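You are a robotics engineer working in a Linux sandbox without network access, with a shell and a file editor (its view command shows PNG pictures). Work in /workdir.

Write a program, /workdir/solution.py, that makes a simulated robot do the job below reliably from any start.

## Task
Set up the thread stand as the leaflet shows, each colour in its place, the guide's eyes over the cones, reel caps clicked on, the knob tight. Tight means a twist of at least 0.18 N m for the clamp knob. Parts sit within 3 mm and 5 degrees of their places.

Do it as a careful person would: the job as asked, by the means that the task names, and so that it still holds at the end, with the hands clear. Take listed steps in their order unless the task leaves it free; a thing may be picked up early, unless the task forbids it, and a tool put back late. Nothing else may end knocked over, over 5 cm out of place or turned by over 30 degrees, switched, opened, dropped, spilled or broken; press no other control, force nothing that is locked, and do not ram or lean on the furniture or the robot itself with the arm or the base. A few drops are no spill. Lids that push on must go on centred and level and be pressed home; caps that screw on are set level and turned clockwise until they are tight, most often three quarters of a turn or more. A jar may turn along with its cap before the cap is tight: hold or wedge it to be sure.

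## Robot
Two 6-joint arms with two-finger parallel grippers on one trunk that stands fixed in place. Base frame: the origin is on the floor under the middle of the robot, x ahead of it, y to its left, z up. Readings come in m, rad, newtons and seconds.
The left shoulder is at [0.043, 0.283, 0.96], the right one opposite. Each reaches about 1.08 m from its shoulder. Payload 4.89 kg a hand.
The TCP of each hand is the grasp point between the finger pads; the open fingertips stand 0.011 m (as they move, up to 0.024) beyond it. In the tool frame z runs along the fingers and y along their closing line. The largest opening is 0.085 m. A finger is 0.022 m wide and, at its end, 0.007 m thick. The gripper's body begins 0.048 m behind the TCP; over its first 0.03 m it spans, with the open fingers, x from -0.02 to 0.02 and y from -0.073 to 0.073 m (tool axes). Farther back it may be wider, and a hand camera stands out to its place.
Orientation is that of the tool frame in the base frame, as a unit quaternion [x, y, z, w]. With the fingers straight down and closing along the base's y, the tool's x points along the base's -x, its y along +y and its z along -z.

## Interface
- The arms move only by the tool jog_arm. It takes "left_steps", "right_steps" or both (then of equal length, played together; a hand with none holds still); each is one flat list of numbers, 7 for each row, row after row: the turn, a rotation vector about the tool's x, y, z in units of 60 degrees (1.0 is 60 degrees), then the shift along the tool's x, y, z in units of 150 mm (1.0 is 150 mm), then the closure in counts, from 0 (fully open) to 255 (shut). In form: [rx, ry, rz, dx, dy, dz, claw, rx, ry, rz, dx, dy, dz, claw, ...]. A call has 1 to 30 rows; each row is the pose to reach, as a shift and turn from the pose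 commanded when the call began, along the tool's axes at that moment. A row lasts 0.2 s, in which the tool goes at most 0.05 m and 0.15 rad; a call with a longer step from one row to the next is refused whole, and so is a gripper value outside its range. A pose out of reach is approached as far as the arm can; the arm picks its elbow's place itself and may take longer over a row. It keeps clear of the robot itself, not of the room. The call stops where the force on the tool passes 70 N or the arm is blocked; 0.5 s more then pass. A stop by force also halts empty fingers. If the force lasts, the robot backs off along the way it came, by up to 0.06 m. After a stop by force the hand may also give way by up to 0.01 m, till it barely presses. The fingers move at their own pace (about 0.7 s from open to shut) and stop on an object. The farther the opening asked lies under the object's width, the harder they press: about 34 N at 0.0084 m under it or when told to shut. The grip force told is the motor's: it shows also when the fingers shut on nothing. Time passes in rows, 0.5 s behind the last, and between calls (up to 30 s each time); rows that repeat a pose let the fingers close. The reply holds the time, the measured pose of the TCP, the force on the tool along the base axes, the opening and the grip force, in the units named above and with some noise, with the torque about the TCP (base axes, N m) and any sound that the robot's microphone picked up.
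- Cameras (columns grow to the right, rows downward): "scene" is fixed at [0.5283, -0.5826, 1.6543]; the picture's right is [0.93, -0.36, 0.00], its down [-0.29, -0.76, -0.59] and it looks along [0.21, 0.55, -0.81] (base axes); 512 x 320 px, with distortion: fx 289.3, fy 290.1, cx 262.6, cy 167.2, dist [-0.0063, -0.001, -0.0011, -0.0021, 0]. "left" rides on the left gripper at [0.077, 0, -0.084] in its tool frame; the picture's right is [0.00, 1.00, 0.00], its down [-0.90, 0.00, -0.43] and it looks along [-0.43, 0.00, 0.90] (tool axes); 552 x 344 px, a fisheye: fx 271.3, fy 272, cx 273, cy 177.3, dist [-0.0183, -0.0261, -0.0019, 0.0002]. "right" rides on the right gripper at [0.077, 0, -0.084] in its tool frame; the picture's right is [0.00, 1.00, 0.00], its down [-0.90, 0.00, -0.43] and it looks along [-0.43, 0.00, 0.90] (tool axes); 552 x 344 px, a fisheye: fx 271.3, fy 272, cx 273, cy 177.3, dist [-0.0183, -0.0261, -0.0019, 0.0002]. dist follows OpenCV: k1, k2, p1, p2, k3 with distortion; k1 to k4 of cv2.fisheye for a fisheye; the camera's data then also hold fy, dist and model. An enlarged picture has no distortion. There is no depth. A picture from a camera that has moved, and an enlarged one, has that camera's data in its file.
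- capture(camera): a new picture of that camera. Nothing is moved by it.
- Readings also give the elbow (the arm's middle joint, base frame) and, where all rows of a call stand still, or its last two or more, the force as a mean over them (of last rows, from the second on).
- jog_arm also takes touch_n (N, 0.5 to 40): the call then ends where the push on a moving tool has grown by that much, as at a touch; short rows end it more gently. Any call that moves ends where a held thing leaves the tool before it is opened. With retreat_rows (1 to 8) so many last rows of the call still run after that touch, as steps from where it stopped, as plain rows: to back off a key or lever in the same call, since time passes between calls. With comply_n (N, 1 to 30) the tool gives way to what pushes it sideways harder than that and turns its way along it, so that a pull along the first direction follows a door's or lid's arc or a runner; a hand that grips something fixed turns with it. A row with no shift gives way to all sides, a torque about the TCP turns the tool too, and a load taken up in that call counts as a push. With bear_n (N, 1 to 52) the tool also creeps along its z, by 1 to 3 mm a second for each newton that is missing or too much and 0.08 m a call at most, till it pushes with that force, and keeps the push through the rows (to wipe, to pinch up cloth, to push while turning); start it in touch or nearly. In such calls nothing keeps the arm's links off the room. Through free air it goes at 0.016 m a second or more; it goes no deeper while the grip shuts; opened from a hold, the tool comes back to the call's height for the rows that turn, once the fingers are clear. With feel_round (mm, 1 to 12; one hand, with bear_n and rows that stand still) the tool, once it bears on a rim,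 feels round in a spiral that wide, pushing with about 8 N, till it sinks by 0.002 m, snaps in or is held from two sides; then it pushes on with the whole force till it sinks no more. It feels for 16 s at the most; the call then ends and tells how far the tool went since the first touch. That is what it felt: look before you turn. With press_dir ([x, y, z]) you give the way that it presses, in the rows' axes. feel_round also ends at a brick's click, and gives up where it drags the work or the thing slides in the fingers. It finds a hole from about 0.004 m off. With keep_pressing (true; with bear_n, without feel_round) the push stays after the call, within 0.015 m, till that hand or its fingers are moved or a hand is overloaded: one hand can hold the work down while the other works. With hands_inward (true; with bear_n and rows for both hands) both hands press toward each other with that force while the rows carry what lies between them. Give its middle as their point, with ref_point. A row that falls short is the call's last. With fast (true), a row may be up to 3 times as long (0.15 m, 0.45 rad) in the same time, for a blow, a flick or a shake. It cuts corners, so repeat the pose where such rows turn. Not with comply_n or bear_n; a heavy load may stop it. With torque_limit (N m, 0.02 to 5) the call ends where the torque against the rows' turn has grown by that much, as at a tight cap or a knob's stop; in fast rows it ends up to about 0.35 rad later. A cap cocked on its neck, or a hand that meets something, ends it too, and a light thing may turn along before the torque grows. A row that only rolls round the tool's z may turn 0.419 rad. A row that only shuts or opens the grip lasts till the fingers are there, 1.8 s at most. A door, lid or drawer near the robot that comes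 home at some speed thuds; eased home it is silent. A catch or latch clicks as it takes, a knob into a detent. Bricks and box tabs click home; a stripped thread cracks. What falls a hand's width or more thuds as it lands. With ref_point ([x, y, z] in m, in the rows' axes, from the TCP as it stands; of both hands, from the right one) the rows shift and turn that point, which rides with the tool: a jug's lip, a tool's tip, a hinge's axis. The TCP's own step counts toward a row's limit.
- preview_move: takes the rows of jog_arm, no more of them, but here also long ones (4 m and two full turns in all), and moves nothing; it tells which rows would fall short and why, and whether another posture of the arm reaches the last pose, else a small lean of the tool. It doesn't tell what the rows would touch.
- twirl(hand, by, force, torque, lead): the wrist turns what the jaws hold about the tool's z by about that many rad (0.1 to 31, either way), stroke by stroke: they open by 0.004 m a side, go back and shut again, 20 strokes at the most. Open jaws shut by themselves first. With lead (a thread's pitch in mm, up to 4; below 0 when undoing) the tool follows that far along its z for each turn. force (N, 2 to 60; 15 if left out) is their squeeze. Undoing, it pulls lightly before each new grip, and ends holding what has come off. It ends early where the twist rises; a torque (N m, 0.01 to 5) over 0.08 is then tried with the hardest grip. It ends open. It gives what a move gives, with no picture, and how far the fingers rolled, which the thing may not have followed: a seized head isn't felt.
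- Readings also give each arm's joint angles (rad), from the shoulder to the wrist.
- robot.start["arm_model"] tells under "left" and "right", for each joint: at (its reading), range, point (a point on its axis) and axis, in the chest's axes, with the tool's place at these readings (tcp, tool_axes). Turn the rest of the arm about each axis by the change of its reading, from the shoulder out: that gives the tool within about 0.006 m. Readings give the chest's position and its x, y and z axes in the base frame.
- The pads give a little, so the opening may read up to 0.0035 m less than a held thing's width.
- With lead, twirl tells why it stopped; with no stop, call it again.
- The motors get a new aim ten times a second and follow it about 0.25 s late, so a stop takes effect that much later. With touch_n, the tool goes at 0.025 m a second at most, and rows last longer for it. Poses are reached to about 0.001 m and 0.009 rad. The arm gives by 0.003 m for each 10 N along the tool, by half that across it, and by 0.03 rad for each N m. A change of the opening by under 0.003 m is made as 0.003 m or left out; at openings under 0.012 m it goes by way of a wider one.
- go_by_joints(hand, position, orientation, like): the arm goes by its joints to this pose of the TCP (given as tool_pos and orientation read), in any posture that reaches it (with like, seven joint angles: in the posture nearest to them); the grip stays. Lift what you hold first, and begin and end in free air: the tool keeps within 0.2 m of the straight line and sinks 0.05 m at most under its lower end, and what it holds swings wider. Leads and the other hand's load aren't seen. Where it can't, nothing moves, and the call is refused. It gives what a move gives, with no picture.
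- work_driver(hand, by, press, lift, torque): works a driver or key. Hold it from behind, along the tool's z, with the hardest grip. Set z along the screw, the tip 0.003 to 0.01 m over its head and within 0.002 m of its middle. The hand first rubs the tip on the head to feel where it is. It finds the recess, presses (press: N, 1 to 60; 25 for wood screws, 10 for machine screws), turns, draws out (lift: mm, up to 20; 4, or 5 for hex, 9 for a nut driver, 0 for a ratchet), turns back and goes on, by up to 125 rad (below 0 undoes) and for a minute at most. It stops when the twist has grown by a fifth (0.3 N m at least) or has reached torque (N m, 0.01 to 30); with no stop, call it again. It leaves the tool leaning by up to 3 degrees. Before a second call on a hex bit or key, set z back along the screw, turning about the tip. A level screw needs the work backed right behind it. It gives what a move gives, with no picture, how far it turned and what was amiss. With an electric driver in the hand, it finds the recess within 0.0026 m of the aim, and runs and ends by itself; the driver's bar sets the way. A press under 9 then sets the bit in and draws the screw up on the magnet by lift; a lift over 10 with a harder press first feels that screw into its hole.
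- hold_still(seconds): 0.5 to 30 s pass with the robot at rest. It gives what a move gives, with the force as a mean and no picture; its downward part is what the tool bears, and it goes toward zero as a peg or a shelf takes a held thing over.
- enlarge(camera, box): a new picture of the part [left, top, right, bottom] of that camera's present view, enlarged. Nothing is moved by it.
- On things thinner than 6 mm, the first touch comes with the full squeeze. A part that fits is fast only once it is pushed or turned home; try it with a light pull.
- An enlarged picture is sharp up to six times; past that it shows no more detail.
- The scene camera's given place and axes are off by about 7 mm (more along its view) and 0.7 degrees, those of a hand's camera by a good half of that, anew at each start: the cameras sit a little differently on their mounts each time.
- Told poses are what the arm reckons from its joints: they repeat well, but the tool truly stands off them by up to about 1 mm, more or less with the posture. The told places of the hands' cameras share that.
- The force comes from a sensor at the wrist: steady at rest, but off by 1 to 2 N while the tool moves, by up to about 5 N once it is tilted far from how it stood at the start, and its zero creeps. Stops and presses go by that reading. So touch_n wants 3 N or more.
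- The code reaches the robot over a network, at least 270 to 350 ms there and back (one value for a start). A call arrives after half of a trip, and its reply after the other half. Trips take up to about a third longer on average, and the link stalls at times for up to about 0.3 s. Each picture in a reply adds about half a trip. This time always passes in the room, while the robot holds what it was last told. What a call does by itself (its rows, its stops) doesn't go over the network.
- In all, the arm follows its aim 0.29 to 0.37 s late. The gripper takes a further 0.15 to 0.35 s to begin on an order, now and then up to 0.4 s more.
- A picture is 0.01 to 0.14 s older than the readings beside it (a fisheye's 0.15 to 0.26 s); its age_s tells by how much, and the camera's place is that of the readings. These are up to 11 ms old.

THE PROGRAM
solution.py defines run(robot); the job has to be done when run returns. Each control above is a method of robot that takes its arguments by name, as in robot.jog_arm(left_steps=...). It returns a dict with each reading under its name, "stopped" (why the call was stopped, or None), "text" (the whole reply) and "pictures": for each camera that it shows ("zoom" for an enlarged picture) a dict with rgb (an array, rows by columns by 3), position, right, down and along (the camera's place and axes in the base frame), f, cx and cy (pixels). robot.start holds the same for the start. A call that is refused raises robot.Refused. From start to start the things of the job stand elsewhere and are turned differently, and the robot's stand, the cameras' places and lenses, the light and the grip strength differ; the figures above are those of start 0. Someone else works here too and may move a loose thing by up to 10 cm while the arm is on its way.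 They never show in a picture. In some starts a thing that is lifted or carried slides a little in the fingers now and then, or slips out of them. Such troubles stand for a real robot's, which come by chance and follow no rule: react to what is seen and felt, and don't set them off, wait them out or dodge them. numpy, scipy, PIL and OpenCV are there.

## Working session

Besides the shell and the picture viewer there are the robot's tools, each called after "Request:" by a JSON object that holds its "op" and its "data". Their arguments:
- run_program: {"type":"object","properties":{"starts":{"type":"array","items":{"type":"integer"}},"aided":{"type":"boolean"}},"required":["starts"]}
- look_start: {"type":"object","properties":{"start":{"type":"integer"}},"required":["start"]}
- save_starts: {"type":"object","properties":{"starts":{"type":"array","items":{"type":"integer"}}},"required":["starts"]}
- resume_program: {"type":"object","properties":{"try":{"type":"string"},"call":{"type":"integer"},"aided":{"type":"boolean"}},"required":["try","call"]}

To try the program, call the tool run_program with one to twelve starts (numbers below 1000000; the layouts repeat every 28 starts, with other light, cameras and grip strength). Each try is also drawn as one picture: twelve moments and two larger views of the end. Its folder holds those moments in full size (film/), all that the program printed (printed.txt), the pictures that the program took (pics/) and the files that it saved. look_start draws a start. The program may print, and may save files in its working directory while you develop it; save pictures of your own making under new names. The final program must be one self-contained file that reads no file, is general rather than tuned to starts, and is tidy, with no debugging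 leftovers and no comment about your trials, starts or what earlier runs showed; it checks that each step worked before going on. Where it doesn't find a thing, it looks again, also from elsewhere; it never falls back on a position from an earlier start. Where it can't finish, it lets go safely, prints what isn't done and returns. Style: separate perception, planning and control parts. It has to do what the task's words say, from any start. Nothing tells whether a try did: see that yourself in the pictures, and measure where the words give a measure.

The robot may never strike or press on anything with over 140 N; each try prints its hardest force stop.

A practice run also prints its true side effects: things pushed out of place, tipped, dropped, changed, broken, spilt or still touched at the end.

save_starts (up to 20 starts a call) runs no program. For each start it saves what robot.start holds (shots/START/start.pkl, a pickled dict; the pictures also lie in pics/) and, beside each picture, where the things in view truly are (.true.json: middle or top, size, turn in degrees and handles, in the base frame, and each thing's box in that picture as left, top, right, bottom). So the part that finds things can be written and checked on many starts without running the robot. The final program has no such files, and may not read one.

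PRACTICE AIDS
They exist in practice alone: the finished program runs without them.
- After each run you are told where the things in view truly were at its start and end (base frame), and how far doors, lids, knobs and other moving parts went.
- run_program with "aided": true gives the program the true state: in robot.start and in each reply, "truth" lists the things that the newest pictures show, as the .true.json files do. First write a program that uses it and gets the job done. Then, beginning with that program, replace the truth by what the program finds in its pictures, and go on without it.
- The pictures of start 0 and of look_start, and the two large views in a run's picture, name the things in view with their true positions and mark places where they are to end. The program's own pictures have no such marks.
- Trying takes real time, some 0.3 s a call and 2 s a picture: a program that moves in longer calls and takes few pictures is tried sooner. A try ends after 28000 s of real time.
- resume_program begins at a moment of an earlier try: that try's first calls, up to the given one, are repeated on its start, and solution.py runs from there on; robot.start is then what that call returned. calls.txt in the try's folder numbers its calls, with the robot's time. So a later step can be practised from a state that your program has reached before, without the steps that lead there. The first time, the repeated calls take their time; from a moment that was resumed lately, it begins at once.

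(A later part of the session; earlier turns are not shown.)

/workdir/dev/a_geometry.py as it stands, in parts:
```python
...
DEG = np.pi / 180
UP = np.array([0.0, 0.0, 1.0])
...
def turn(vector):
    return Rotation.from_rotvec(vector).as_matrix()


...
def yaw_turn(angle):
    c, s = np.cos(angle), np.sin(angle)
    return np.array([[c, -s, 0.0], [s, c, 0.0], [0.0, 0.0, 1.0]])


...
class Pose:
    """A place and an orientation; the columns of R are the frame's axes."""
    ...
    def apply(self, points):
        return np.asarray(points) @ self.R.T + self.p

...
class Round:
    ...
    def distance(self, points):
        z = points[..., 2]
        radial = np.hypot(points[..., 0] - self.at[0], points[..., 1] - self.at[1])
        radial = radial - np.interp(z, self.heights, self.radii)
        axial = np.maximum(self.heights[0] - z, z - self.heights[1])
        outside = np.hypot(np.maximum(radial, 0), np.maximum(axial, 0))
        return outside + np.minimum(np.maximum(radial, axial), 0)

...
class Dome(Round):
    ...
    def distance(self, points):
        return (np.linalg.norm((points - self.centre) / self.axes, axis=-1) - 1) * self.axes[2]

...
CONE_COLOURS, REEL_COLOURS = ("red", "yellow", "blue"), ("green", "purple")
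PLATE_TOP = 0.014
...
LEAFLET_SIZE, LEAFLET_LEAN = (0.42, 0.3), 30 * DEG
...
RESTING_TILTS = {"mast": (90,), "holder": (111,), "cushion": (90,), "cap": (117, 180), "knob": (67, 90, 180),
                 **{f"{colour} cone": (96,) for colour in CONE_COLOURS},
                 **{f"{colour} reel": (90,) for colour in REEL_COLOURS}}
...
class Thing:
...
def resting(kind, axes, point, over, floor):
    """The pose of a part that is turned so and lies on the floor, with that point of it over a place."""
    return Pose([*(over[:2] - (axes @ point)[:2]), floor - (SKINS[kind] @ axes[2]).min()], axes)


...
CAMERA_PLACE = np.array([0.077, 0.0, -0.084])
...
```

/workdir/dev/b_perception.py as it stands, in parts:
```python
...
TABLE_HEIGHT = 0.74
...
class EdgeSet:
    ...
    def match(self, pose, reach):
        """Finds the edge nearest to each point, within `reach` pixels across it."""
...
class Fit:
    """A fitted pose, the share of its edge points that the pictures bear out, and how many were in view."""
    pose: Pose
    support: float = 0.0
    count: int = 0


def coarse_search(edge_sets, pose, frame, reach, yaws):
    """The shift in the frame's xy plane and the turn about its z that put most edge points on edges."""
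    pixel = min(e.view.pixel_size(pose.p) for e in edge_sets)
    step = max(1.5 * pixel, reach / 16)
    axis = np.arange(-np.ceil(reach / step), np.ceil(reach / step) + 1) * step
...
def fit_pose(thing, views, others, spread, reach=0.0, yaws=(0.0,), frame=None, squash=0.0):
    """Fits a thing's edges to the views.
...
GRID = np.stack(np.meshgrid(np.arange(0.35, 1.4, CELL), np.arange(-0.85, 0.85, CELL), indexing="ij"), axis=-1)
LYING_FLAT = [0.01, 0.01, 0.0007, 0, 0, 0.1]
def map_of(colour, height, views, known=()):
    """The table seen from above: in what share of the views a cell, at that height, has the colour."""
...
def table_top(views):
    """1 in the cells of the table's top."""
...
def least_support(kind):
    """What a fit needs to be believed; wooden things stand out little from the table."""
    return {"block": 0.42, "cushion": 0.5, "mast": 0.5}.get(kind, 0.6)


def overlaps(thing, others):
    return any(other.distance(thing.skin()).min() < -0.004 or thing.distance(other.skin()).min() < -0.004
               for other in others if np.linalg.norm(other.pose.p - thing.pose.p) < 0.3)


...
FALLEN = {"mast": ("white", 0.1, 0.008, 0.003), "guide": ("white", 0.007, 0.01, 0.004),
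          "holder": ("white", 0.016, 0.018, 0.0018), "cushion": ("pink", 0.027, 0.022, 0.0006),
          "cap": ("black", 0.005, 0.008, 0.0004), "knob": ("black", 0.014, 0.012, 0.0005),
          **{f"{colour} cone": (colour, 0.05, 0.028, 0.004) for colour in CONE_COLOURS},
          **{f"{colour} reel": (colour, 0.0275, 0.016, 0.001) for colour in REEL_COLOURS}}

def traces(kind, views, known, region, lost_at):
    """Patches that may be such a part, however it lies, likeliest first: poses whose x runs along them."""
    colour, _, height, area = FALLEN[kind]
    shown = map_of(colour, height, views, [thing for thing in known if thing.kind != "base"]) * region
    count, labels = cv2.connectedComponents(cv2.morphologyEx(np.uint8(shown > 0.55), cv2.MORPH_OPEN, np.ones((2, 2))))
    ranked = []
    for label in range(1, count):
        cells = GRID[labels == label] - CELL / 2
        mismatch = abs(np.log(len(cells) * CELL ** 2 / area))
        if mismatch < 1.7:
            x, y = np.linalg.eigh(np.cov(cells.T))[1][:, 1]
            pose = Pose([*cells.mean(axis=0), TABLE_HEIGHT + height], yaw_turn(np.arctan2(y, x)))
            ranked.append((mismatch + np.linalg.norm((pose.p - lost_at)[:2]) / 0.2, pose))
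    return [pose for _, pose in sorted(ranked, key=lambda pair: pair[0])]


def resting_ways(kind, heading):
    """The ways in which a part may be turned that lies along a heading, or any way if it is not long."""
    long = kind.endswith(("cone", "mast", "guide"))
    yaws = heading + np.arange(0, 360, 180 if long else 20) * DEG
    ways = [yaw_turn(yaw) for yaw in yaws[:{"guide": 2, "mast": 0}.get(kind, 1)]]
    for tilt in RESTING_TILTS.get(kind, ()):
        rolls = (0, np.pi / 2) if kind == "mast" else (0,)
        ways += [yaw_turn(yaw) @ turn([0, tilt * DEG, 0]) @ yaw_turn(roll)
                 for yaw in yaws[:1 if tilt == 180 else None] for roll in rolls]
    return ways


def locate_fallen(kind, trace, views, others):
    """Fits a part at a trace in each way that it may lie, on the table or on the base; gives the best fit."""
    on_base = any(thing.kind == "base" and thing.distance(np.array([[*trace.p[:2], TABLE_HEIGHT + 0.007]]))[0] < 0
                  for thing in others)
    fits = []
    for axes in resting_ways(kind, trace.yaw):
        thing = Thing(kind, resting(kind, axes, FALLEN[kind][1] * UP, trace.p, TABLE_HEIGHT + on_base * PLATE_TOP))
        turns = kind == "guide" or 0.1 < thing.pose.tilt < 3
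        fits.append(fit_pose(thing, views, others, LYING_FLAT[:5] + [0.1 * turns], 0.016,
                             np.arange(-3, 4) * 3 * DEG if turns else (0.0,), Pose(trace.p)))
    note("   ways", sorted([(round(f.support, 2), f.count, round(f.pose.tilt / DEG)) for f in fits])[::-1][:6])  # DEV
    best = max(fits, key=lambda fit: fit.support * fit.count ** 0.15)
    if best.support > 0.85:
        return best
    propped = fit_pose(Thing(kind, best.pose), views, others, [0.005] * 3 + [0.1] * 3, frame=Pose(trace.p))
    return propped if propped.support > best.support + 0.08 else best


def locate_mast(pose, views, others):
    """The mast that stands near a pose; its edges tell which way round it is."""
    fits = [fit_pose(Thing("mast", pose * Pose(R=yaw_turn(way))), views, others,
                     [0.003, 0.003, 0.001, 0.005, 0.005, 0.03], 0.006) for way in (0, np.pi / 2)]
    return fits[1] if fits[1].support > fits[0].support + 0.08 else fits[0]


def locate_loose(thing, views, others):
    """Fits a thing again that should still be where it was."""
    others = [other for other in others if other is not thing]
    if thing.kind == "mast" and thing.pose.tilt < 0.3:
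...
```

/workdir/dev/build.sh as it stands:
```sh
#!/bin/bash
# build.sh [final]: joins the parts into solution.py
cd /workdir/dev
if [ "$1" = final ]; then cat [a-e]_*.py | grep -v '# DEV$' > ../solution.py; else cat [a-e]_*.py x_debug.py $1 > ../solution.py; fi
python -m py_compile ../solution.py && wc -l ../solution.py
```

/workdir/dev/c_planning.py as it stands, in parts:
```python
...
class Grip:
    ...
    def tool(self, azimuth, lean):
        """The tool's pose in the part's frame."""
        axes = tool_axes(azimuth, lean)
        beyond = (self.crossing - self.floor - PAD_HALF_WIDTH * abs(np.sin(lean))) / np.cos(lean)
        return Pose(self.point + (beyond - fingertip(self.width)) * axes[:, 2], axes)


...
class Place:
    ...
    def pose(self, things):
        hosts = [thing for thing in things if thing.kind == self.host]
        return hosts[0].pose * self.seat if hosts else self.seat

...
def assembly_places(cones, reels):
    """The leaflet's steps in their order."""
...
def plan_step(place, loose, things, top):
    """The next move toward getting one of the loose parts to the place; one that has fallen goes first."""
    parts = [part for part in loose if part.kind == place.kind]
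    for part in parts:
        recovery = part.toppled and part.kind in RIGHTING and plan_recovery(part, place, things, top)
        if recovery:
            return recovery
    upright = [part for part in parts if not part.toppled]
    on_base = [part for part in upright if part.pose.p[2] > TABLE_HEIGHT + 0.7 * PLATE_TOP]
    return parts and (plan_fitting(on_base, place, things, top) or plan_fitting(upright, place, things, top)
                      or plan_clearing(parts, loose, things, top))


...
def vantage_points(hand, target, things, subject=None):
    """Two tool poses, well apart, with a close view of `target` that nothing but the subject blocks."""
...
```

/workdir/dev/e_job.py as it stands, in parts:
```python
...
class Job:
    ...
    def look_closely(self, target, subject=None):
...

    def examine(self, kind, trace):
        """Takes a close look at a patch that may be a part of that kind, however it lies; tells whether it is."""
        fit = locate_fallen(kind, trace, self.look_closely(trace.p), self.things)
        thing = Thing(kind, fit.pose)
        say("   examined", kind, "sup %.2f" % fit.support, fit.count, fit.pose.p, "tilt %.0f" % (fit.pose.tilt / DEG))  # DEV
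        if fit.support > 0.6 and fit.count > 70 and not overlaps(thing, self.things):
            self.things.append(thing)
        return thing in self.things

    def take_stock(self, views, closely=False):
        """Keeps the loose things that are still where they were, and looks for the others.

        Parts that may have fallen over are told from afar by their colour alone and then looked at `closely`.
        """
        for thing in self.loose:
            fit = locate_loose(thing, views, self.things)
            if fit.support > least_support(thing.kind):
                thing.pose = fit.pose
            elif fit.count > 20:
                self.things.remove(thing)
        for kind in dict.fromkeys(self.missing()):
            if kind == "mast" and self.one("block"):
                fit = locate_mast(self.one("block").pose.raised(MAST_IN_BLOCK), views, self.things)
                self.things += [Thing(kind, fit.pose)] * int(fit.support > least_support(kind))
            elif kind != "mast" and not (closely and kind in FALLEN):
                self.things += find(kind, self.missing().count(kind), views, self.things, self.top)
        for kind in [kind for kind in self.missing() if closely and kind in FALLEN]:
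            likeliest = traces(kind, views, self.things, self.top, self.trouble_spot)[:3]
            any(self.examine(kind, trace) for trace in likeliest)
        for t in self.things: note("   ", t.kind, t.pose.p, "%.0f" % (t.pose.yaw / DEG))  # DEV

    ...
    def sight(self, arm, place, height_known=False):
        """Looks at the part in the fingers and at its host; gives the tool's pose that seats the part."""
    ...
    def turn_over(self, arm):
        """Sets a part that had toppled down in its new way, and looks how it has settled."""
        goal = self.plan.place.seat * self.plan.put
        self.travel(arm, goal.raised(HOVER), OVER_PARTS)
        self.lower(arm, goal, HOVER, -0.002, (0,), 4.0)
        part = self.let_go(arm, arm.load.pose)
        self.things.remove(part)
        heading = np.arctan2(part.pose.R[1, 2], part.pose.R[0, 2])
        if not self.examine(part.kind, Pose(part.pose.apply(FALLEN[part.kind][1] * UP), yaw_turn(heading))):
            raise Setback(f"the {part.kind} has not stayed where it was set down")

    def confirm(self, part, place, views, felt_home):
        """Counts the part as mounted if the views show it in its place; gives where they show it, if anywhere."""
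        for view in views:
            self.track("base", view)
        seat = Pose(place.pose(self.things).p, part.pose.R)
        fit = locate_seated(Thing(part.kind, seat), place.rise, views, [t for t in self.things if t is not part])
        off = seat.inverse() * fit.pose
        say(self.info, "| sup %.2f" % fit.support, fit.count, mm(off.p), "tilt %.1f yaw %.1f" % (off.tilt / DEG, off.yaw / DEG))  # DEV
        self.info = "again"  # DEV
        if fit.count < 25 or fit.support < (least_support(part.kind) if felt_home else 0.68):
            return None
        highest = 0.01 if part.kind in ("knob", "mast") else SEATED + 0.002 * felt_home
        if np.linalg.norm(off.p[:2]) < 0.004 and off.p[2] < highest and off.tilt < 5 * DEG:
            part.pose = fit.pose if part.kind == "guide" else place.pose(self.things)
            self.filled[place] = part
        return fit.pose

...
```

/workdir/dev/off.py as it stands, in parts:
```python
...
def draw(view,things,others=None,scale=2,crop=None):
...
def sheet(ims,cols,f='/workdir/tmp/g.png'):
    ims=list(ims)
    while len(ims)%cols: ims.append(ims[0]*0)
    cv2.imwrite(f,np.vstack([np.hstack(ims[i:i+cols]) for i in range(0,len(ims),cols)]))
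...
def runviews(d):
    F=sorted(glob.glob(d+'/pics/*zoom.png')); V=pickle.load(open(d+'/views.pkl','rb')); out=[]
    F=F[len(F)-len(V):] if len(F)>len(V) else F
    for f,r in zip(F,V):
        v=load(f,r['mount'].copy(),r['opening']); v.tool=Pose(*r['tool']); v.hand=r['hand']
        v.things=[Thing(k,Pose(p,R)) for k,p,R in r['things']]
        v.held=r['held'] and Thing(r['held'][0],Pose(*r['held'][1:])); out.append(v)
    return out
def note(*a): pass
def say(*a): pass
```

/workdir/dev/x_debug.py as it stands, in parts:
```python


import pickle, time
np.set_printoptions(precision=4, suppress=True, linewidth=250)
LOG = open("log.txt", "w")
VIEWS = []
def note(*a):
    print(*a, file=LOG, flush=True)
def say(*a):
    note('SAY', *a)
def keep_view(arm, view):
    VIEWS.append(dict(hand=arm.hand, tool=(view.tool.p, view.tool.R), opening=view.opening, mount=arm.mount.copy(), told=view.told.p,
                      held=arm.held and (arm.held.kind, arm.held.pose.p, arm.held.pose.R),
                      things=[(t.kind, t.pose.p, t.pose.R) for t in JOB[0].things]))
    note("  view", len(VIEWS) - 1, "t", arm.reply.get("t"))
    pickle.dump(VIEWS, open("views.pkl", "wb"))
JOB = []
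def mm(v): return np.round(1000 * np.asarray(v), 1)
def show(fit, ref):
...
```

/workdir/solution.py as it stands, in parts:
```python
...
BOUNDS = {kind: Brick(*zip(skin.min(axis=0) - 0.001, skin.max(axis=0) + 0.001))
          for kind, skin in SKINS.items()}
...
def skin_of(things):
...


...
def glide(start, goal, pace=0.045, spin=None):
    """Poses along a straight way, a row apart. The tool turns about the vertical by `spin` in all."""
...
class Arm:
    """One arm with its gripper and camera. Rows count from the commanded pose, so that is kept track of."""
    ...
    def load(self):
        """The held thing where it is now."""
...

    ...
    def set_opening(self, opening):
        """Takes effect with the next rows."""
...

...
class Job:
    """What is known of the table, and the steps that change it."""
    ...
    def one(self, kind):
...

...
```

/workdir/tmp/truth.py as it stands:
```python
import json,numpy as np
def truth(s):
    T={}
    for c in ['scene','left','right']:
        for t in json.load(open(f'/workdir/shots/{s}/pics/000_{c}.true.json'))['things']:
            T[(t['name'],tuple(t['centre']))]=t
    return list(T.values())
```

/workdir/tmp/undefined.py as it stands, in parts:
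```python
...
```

```bash
cd /workdir; python - <<'E'
p='dev/b_perception.py'; s=open(p).read()
a=s.index('def resting_ways(kind, heading):'); b=s.index('def locate_mast(')
new='''def resting_ways(kind, heading):
    """The ways in which a part may be turned that lies along a heading, or any way if it is not long."""
    long = kind.endswith(("cone", "mast", "guide"))
    yaws = heading + np.arange(0, 360, 180 if long else 20) * DEG
    ways = [yaw_turn(yaw) for yaw in yaws[:{"guide": 2, "mast": 0}.get(kind, 1)]]
    return ways + [axes for tilt in RESTING_TILTS.get(kind, ()) for axes in tilted_ways(kind, tilt, yaws)]


def leaning_ways(kind, heading):
    """The ways in which a part may be turned that is propped up on something."""
    if kind == "guide":
        return [axes @ turn([0, pitch * DEG, 0]) for axes in resting_ways(kind, heading) for pitch in (-14, -6, 6, 14)]
    if kind == "mast":
        return [axes for tilt in (68, 80, 100, 112) for axes in tilted_ways(kind, tilt, (heading, heading + np.pi))]
    return [axes for tilt, step in ((18, 45), (42, 30), (66, 30), (90, 30), (130, 30))
            for axes in tilted_ways(kind, tilt, heading + np.arange(0, 360, step) * DEG)]


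def tilted_ways(kind, tilt, yaws):
    rolls = (0, np.pi / 2) if kind == "mast" else (0,)
    return [yaw_turn(yaw) @ turn([0, tilt * DEG, 0]) @ yaw_turn(roll)
            for yaw in yaws[:1 if tilt == 180 else None] for roll in rolls]


def fit_freely(kind, fit, views, others):
    """Improves a fit by searching about each axis in turn, with nothing held fixed."""
    for axis in 2 * [*np.eye(3)]:
        thing = Thing(kind, fit.pose)
        trial = fit_pose(thing, views, others, [0.005] * 3 + [0.1] * 3, 0.008, np.arange(-4, 5) * 4 * DEG,
                         Pose(thing.middle, turn(axis * np.pi / 2)))
        fit = max(fit, trial, key=Fit.weight)
    return fit


def locate_fallen(kind, trace, views, others):
    """Fits a part at a trace in each way that it may lie or lean, on the table or on the base; gives the best fit."""
    base = next(thing for thing in others if thing.kind == "base")
    over_plate = base.distance(np.array([[*trace.p[:2], TABLE_HEIGHT + 0.007]]))[0]

    def fitted(axes, floor):
        thing = Thing(kind, resting(kind, axes, FALLEN[kind][1] * UP, trace.p, TABLE_HEIGHT + floor))
        turns = kind == "guide" or 0.1 < thing.pose.tilt < 3
        return fit_pose(thing, views, others, LYING_FLAT[:5] + [0.1 * turns], 0.016,
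                        np.arange(-3, 4) * 3 * DEG if turns else (0.0,), Pose(trace.p))

    fits = [fitted(axes, PLATE_TOP * (over_plate < 0)) for axes in resting_ways(kind, trace.yaw)]
    best = max(fits, key=Fit.weight)
    note("   ways", sorted([(round(f.support, 2), f.count, round(f.pose.tilt / DEG)) for f in fits])[::-1][:6])  # DEV
    if best.support > 0.85 or not best.count:
        return best
    fits += [fitted(axes, PLATE_TOP * (over_plate < -0.006)) for axes in leaning_ways(kind, trace.yaw)]
    likeliest = sorted(fits, key=Fit.weight)[-6:]
    propped = max((fit_freely(kind, fit, views, others) for fit in likeliest), key=Fit.weight)
    return propped if propped.support > best.support + 0.08 else best


'''
s=s[:a]+new+s[b:]
s=s.replace('''    count: int = 0

''','''    count: int = 0

    def weight(self):
        """Ranks fits of which different numbers of points are in view."""
        return self.support * self.count ** 0.15

''',1)
open(p,'w').write(s)
E
cat > tmp/t52.py <<'E'
exec(open('/workdir/dev/off.py').read())
def trial(d,idx,kind,trace):
    V=runviews('/workdir/runs/'+d); views=[V[i] for i in idx]; others=[t for t in views[0].things if t.kind!=kind or kind!='mast']
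    t0=time.time(); g=locate_fallen(kind,trace,views,others)
    print(d,idx,'%.2f %d tilt %.0f'%(g.support,g.count,g.pose.tilt/DEG),Thing(kind,g.pose).middle,'t %.1f'%(time.time()-t0))
    return [draw(v,[Thing(kind,g.pose)],others,1) for v in views]
ims=[]
ims+=trial('025_start5',(21,22),'holder',Pose([.77,.18,.758]))
ims+=trial('025_start5',(29,30),'holder',Pose([.76,.17,.758],yaw_turn(1)))
V=runviews('/workdir/runs/025_start10')
for j,i in ((7,11),(28,33),(41,46)):
    ov=V[j:j+4]; top=table_top(V[:4]); tr=traces('mast',ov,[t for t in V[i].things if t.kind!='mast'],cv2.erode(top,np.ones((11,11))),np.array([.93,-.23,1]))
    print([(t.p.round(3),round(t.yaw/DEG)) for t in tr])
    ims+=trial('025_start10',(i,),'mast',tr[0])
sheet([cv2.resize(i,(560,560)) for i in ims],4)
E
python tmp/t52.py
```

```text
025_start5 (21, 22) 0.92 164 tilt 19 [0.7664 0.182  0.7719] t 11.6
025_start5 (29, 30) 0.91 164 tilt 19 [0.7664 0.1819 0.7715] t 12.1
[(array([ 1.116, -0.227,  0.748]), -167)]
025_start10 (11,) 0.96 148 tilt 101 [ 1.0591 -0.2284  0.7604] t 3.0
[(array([ 1.119, -0.226,  0.748]), -167)]
025_start10 (33,) 0.96 149 tilt 101 [ 1.059  -0.2287  0.7608] t 3.1
[(array([ 1.075, -0.224,  0.748]), -178)]
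025_start10 (46,) 0.93 129 tilt 101 [ 1.0557 -0.2288  0.7619] t 3.3
```

View /workdir/tmp/g.png

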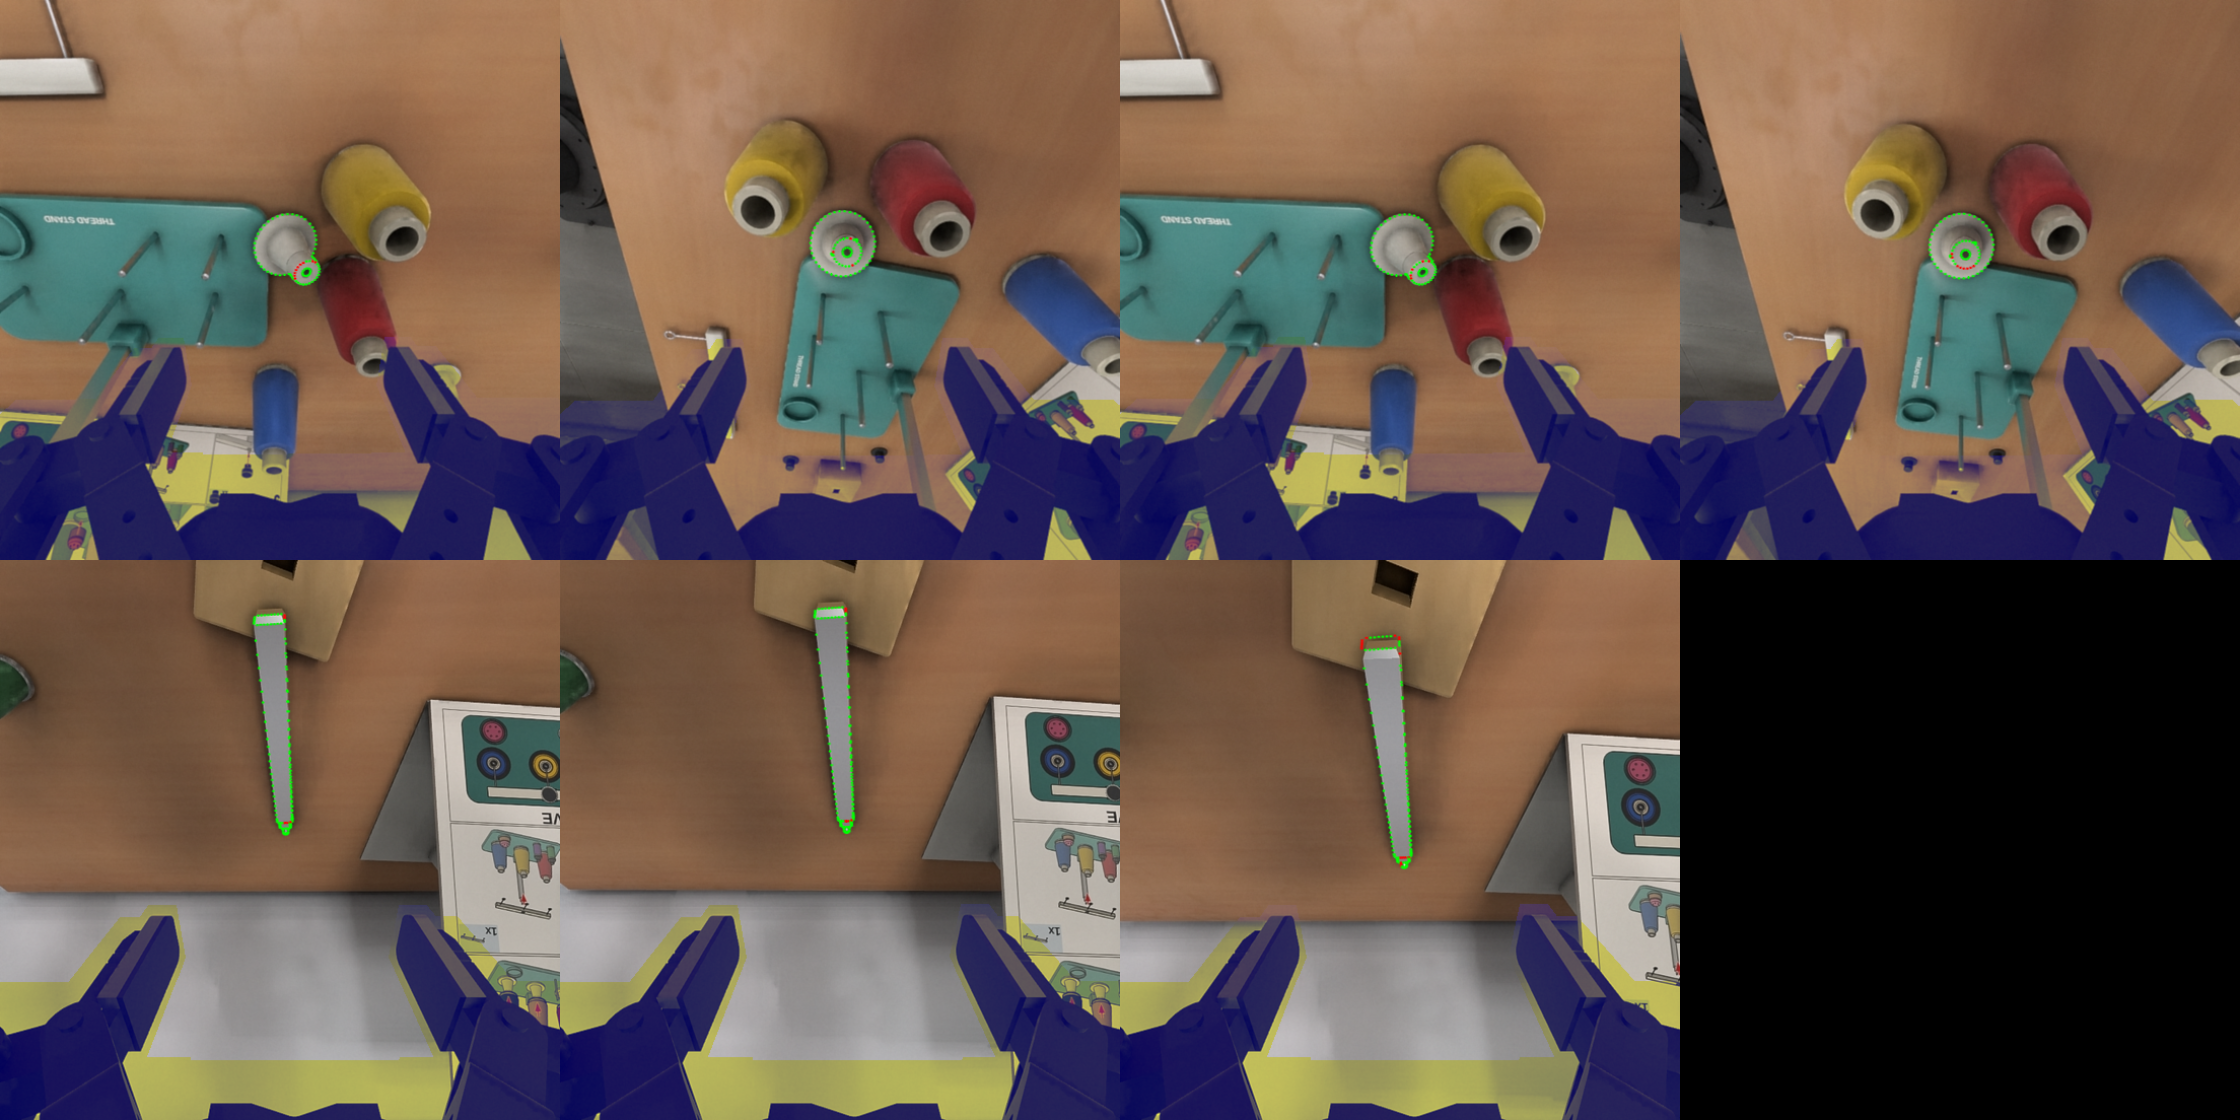

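```bash
cd /workdir; python - <<'E'
p='dev/b_perception.py'; s=open(p).read()
old='''    shown = map_of(colour, height, views, [thing for thing in known if thing.kind != "base"]) * region
'''
new='''    shown = map_of(colour, height, views, [thing for thing in known if thing.kind != "base"])
    shown *= cv2.erode(region, np.ones((11, 11)))
'''
assert old in s; s=s.replace(old,new); open(p,'w').write(s)
p='dev/c_planning.py'; s=open(p).read()
old='TABLE_HEIGHT + 0.7 * PLATE_TOP]'
assert old in s; s=s.replace(old,'TABLE_HEIGHT + 0.3 * PLATE_TOP]'); open(p,'w').write(s)
p='dev/e_job.py'; s=open(p).read()
old='fit.support < (least_support(part.kind) if felt_home else 0.68)'
assert old in s; s=s.replace(old,'fit.support < (0.6 if felt_home else 0.68)'); open(p,'w').write(s)
E
cat > tmp/t53.py <<'E'
exec(open('/workdir/dev/off.py').read())
part=int(sys.argv[1]); n=0
for d in sorted(glob.glob('/workdir/runs/02[1345]_*')):
    L=open(d+'/log.txt').read().splitlines(); V=None; seen=set()
    for i,l in enumerate(L):
        m=re.match(r'SAY +examined (.*) sup ([\d.]+) (\d*) ?\[(.*)\] tilt (\d+)',l)
        if not m or not 0<float(m[2])<0.85: continue
        idx=[]
        for k in L[i-1::-1]:
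            if k.startswith('  view'): idx.append(int(k.split()[1]))
            elif not k.startswith(('  jog','   ways')): break
        idx=idx[:2]; V=V or runviews(d); views=[V[j] for j in idx]
        p=np.array(m[4].split(),float); key=(m[1],tuple((p[:2]/0.08).round()))
        if key in seen or not views: continue
        seen.add(key); n+=1
        if n%2!=part: continue
        v=views[0]; sight=v.tool.R@np.array([-np.sin(16*DEG),0,np.cos(16*DEG)]); c=v.tool.apply(CAMERA_PLACE); tp=c+sight*(TABLE_HEIGHT+FALLEN[m[1]][2]-c[2])/sight[2]
        g=locate_fallen(m[1],Pose(tp,yaw_turn(0.3)),views,views[0].things)
        print(d[14:],idx,m[1],'was',m[2],p[:2],m[5],'-> %.2f %d tilt %.0f'%(g.support,g.count,g.pose.tilt/DEG),g.pose.p,overlaps(Thing(m[1],g.pose),views[0].things),flush=True)
E
(python tmp/t53.py 0 > tmp/o0.txt 2>&1 & python tmp/t53.py 1 > tmp/o1.txt 2>&1; wait); sort tmp/o0.txt tmp/o1.txt
```

```text
021_start139 [39, 38] holder was 0.30 [0.7817 0.226 ] 111 -> 0.30 218 tilt 111 [0.7826 0.2276 0.766 ] False
021_start139 [86] cap was 0.70 [ 1.0884 -0.0821] 117 -> 0.90 48 tilt 76 [ 1.1147 -0.0834  0.747 ] False
021_start139 [92, 91] cap was 0.34 [ 0.8718 -0.626 ] 117 -> 0.43 185 tilt 80 [ 0.8807 -0.6284  0.7278] False
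021_start139 [98] cap was 0.64 [1.1532 0.3233] 117 -> 0.80 69 tilt 81 [1.1551 0.3144 0.7507] False
024_start13 [52, 51] blue cone was 0.80 [0.6614 0.289 ] 96 -> 0.81 372 tilt 97 [0.6615 0.2889 0.7699] False
024_start21 [57, 56] blue cone was 0.84 [0.8875 0.1219] 96 -> 0.84 395 tilt 96 [0.8875 0.1219 0.7697] False
024_start9 [47, 46] blue cone was 0.76 [0.8163 0.1386] 96 -> 0.75 387 tilt 96 [0.8163 0.1385 0.7694] False
025_start10 [11, 10] mast was 0.31 [ 1.1985 -0.2353] 90 -> 0.87 208 tilt 102 [ 0.9622 -0.234   0.7814] False
025_start10 [12] mast was 0.67 [ 0.9947 -0.6328] 90 -> 0.71 157 tilt 90 [ 1.0033 -0.6347  0.7419] False
025_start10 [17, 16] mast was 0.61 [ 1.0025 -0.6326] 90 -> 0.70 147 tilt 98 [ 0.9953 -0.6281  0.7641] False
025_start10 [33] mast was 0.53 [ 0.996  -0.2323] 106 -> 0.77 142 tilt 114 [ 1.0101 -0.2311  0.7851] False
025_start10 [40, 39] mast was 0.36 [ 0.5581 -0.1707] 90 -> 0.28 268 tilt 90 [ 0.4804 -0.1181  0.7481] True
025_start10 [46] mast was 0.83 [ 1.1489 -0.2233] 80 -> 0.95 123 tilt 102 [ 0.9623 -0.2343  0.7799] False
025_start22 [27, 26] holder was 0.84 [0.6952 0.2537] 0 -> 0.83 158 tilt 0 [0.6952 0.2537 0.74  ] False
025_start25 [12, 11] mast was 0.47 [ 0.8632 -0.7336] 90 -> 0.38 310 tilt 98 [ 0.8744 -0.7466  0.7616] False
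025_start25 [13] mast was 0.62 [1.071  0.5745] 90 -> 0.54 169 tilt 64 [1.2437 0.5763 0.7547] False
025_start25 [55, 54] mast was 0.59 [1.2186 0.5683] 92 -> 0.59 179 tilt 97 [1.2175 0.5734 0.739 ] False
025_start5 [22, 21] holder was 0.43 [0.7559 0.1739] 111 -> 0.92 164 tilt 19 [0.7662 0.174  0.7484] False
025_start5 [24, 23] holder was 0.20 [0.9908 0.6405] 111 -> 0.31 291 tilt 118 [0.9739 0.6762 0.7724] False
025_start5 [30, 29] holder was 0.56 [0.7673 0.1875] 2 -> 0.91 164 tilt 19 [0.7662 0.1738 0.7481] False
025_start5 [31] holder was 0.26 [ 1.1495 -0.595 ] 111 -> 0.26 137 tilt 111 [ 1.1551 -0.6025  0.7676] False
025_start5 [38] holder was 0.22 [1.1088 0.6772] 111 -> 0.23 133 tilt 111 [1.104  0.6613 0.7676] False
025_start5 [61] holder was 0.23 [ 1.1624 -0.639 ] 111 -> 0.23 140 tilt 111 [ 1.1625 -0.639   0.7676] False
```

```bash
cd /workdir; cat > tmp/t54.py <<'E'
exec(open('/workdir/dev/off.py').read())
V=runviews('/workdir/runs/021_start139'); ims=[]
for i in (86,98):
    v=V[i]; sight=v.tool.R@np.array([-np.sin(16*DEG),0,np.cos(16*DEG)]); c=v.tool.apply(CAMERA_PLACE); tp=c+sight*(TABLE_HEIGHT+.008-c[2])/sight[2]
    g=locate_fallen('cap',Pose(tp),[v],v.things); print(g.support,g.count,g.pose.p,[(t.pose.p,t.pose.yaw/DEG) for t in v.things if t.kind=='leaflet'])
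    ims.append(draw(v,[Thing('cap',g.pose)],v.things,1))
sheet(ims,2)
things=[t for t in V[86].things]
for x in np.arange(0.6,1.21,0.05):
    print('%.2f'%x,' '.join(str(len(vantage_points('left' if y>0 else 'right',np.array([x,y,.75]),things))) for y in np.arange(-0.6,0.61,0.1)))
E
python tmp/t54.py
```

```text
1.0 15 [ 1.0956 -0.0878  0.762 ] [(array([1.08  , 0.1165, 0.7459]), np.float64(-95.63927892189537))]
0.88034874 71 [1.1559 0.3142 0.7499] [(array([1.0809, 0.1162, 0.7447]), np.float64(-95.58418389820855))]
0.60 2 2 2 2 2 2 2 2 2 2 2 2 2
0.65 2 2 2 2 2 2 2 2 2 2 2 2 2
0.70 2 2 2 2 2 2 2 2 2 2 2 2 2
0.75 2 2 2 2 2 2 2 2 2 2 2 2 2
0.80 2 2 2 2 2 2 2 2 2 2 2 2 2
0.85 2 2 2 2 2 2 2 2 2 2 2 2 2
0.90 2 2 2 2 2 2 2 2 2 2 2 2 2
0.95 2 2 2 2 2 2 2 2 2 2 2 2 2
1.00 2 2 2 2 2 2 2 1 2 2 2 2 2
1.05 2 2 1 1 2 1 1 1 2 1 1 2 2
1.10 1 1 1 1 1 1 0 1 1 1 1 1 1
1.15 1 1 1 1 1 0 0 0 1 1 1 1 1
1.20 0 0 0 0 0 0 0 0 0 0 0 0 0
```

View /workdir/tmp/g.png

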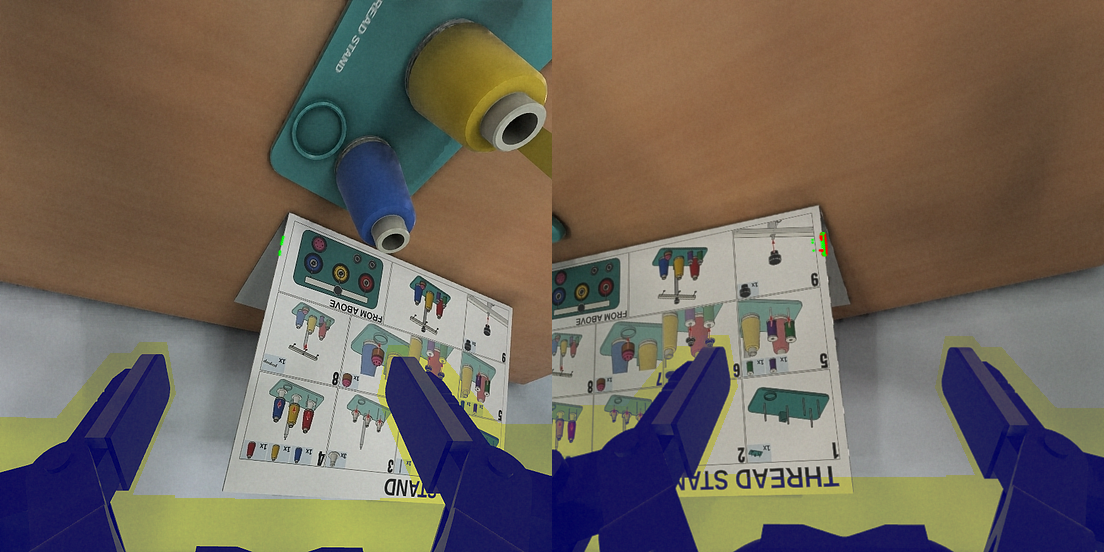

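```bash
cd /workdir; python - <<'E'
p='dev/b_perception.py'; s=open(p).read()
old='''    shown = map_of(colour, height, views, [thing for thing in known if thing.kind != "base"])
    shown *= cv2.erode(region, np.ones((11, 11)))
'''
new='''    shown = map_of(colour, height, views, [thing for thing in known if thing.kind != "base"]) * inner_top(region, known)
'''
assert old in s; s=s.replace(old,new)
old='''def traces(kind'''
new='''def inner_top(top, things):
    """The table's top without its rim and the strip behind the leaflet's foot, where other colours show."""
    inner = cv2.erode(top, np.ones((11, 11)))
    for leaflet in (thing for thing in things if thing.kind == "leaflet"):
        local = (GRID - leaflet.pose.p[:2]) @ yaw_turn(leaflet.pose.yaw)[:2, :2]
        inner[(np.abs(local[..., 0]) < LEAFLET_SIZE[0] / 2 + 0.015) & (local[..., 1] > 0)] = 0
    return inner


def traces(kind'''
assert old in s; s=s.replace(old,new)
open(p,'w').write(s)
p='dev/e_job.py'; s=open(p).read()
a=s.index('    def examine(self, kind, trace):'); b=s.index('    def take_stock(')
s=s[:a]+'''    def examine(self, kind, patches):
        """Looks closely at patches that may be a part of that kind, however it lies; tells whether one of them is."""
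        best = Fit(None)
        for patch in patches:
            fit = locate_fallen(kind, patch, self.look_closely(patch.p), self.things)
            say("   examined", kind, "sup %.2f" % fit.support, fit.count, fit.pose.p, "tilt %.0f" % (fit.pose.tilt / DEG))  # DEV
            if fit.support > 0.6 and fit.count > 40 and not overlaps(Thing(kind, fit.pose), self.things):
                best = max(best, fit, key=Fit.weight)
            if best.support > 0.72 and best.count > 80:
                break
        if best.count:
            self.things.append(Thing(kind, best.pose))
        return best.count > 0

'''+s[b:]
old='''            likeliest = traces(kind, views, self.things, self.top, self.trouble_spot)[:3]
            any(self.examine(kind, trace) for trace in likeliest)
'''
new='''            self.examine(kind, traces(kind, views, self.things, self.top, self.trouble_spot)[:3])
'''
assert old in s; s=s.replace(old,new)
old='''Pose(part.pose.apply(FALLEN[part.kind][1] * UP), yaw_turn(heading))):'''
new='''[Pose(part.pose.apply(FALLEN[part.kind][1] * UP), yaw_turn(heading))]):'''
assert old in s; s=s.replace(old,new)
open(p,'w').write(s)
E
cat > tmp/t55.py <<'E'
exec(open('/workdir/dev/off.py').read())
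V=runviews('/workdir/runs/021_start139'); top=table_top(V[:4])
L=open('/workdir/runs/021_start139/log.txt').read().splitlines()
for j in (82,94):
    ov=V[j:j+4]
    for v in ov: v.load=None
    th=[t for t in V[j+4].things]
    print([(t.p.round(3)) for t in traces('cap',ov,th,top,np.array([.83,-.09,1]))], [t.pose.p for t in th if t.kind=='cap'])
cv2.imwrite('tmp/g.png',np.uint8(100*top+100*inner_top(top,V[86].things)))
V=runviews('/workdir/runs/025_start5'); top=table_top(V[:4]); things=V[21].things
g=locate_fallen('holder',Pose([.77,.18,.758]),V[21:23],things); part=Thing('holder',g.pose); things=things+[part]
place=assembly_places(CONE_COLOURS,REEL_COLOURS)[1]
loose=[t for t in things if t.kind not in('base','mast')]
for sel in (loose,[t for t in loose if t.kind!='holder' or t is part]):
    t0=time.time(); pl=plan_step(place,sel,things,top); print(pl and (pl.part.kind,pl.part is part,pl.cost,pl.hand,pl.grip,pl.place.host),time.time()-t0)
V=runviews('/workdir/runs/025_start10'); top=table_top(V[:4]); things=[t for t in V[11].things if t.kind!='mast']
g=locate_fallen('mast',Pose([1.116,-.227,.748],yaw_turn(-167*DEG)),V[11:12],things); part=Thing('mast',g.pose); things=things+[part]
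t0=time.time(); pl=plan_step(assembly_places(CONE_COLOURS,REEL_COLOURS)[0],[t for t in things if t.kind!='base'],things,top); print(pl and (pl.part.kind,pl.cost,pl.hand,pl.grip,pl.place.host),time.time()-t0)
E
python tmp/t55.py
```

```text
[array([ 0.854, -0.157,  0.748]), array([ 1.042, -0.004,  0.748]), array([ 1.038, -0.026,  0.748])] [array([ 0.7811, -0.0779,  0.8089])]
[array([ 0.854, -0.158,  0.748]), array([ 1.03 , -0.06 ,  0.748])] [array([ 0.7816, -0.0781,  0.8084])]
('holder', True, np.float64(3.4462652664298083), 'right', Grip(width=0.022, floor=0.0365, crossing=0.047, azimuths=None, offset=0.0, cost=0.0, spare=0.016), 'base') 5.801304578781128
('holder', True, np.float64(3.4462652664298083), 'right', Grip(width=0.022, floor=0.0365, crossing=0.047, azimuths=None, offset=0.0, cost=0.0, spare=0.016), 'base') 5.913343667984009
('mast', np.float64(9.615725940116251), 'right', Grip(width=0.016, floor=0, crossing=0.125, azimuths=None, offset=0.0, cost=0.0, spare=0.016), None) 3.3790786266326904
```

```bash
cd /workdir; cat > dev/x_exp9.py <<'E'


_follow, _take, _survey = Arm.follow, Job.take, Job.survey
DROP = {"kinds": None, "armed": False, "rng": None}
TRUTHS = []
def survey(self):
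    places = _survey(self)
    seed = int(1e4 * abs(self.one("base").pose.p[0])) + SEED
    rng = DROP["rng"] = np.random.default_rng(seed)
    DROP["kinds"] = list(rng.choice(KINDS, COUNT, replace=False))
    say("will drop", [str(k) for k in DROP["kinds"]])
    return places[:LAST]
def take(self, plan):
    _take(self, plan)
    if plan.part.kind in DROP["kinds"] and not plan.part.toppled:
        DROP["kinds"].remove(plan.part.kind)
        DROP["armed"] = True
def follow(self, poses, free=True, **options):
    if self.held and DROP["armed"] and len(poses) > 5:
        DROP["armed"] = False
        pts = skin_of(JOB[0].things)[:, :2]
        radius = BOUNDS[self.held.kind].half[1]
        cand, last = [], self.aim
        for i, pose in enumerate(poses):
            for q in glide(last, pose, 0.005):
                p = (q * self.held.pose).p
                if np.linalg.norm(pts - p[:2], axis=1).min() < radius and np.linalg.norm((q.p - poses[-1].p)[:2]) > 0.02:
                    cand.append((i, q))
            last = pose
        if not cand:
            cand = [(len(poses) // 2, poses[len(poses) // 2])]
        i, q = cand[int(len(cand) * DROP["rng"].uniform(0, 1) ** 2)]
        _follow(self, poses[:i] + [q], free)
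        say("DROP", self.held.kind, self.load.pose.p, "in base", JOB[0].one("base").pose.local(self.load.pose.p))
        self.set_opening(self.opening + 0.012); _follow(self, [self.aim] * 3, False)
        self.set_opening(0); _follow(self, [self.aim], False)
        r = self.robot.capture(camera="scene"); T = r.get("truth") or []
        if isinstance(T, dict): T = T.get("things", T)
        TRUTHS.append((self.held.kind, len(VIEWS), T)); pickle.dump(TRUTHS, open("truths.pkl", "wb"))
        for t in T:
            if t.get("tilt", 0) > 8: say("   lies:", t["name"], t["centre"], t["tilt"])
        return "the held thing left the tool"
    return _follow(self, poses, free, **options)
Arm.follow, Job.take, Job.survey = follow, take, survey
KINDS = ["holder", "holder", "red cone", "yellow cone", "blue cone"]
COUNT, SEED, LAST = 3, 1, 7
Job.tighten = Job.straighten = lambda self, place: None
E
dev/build.sh x_exp9.py; python tmp/undefined.py solution.py
```

```text
2355 ../solution.py
undefined []
unused ['run']
```

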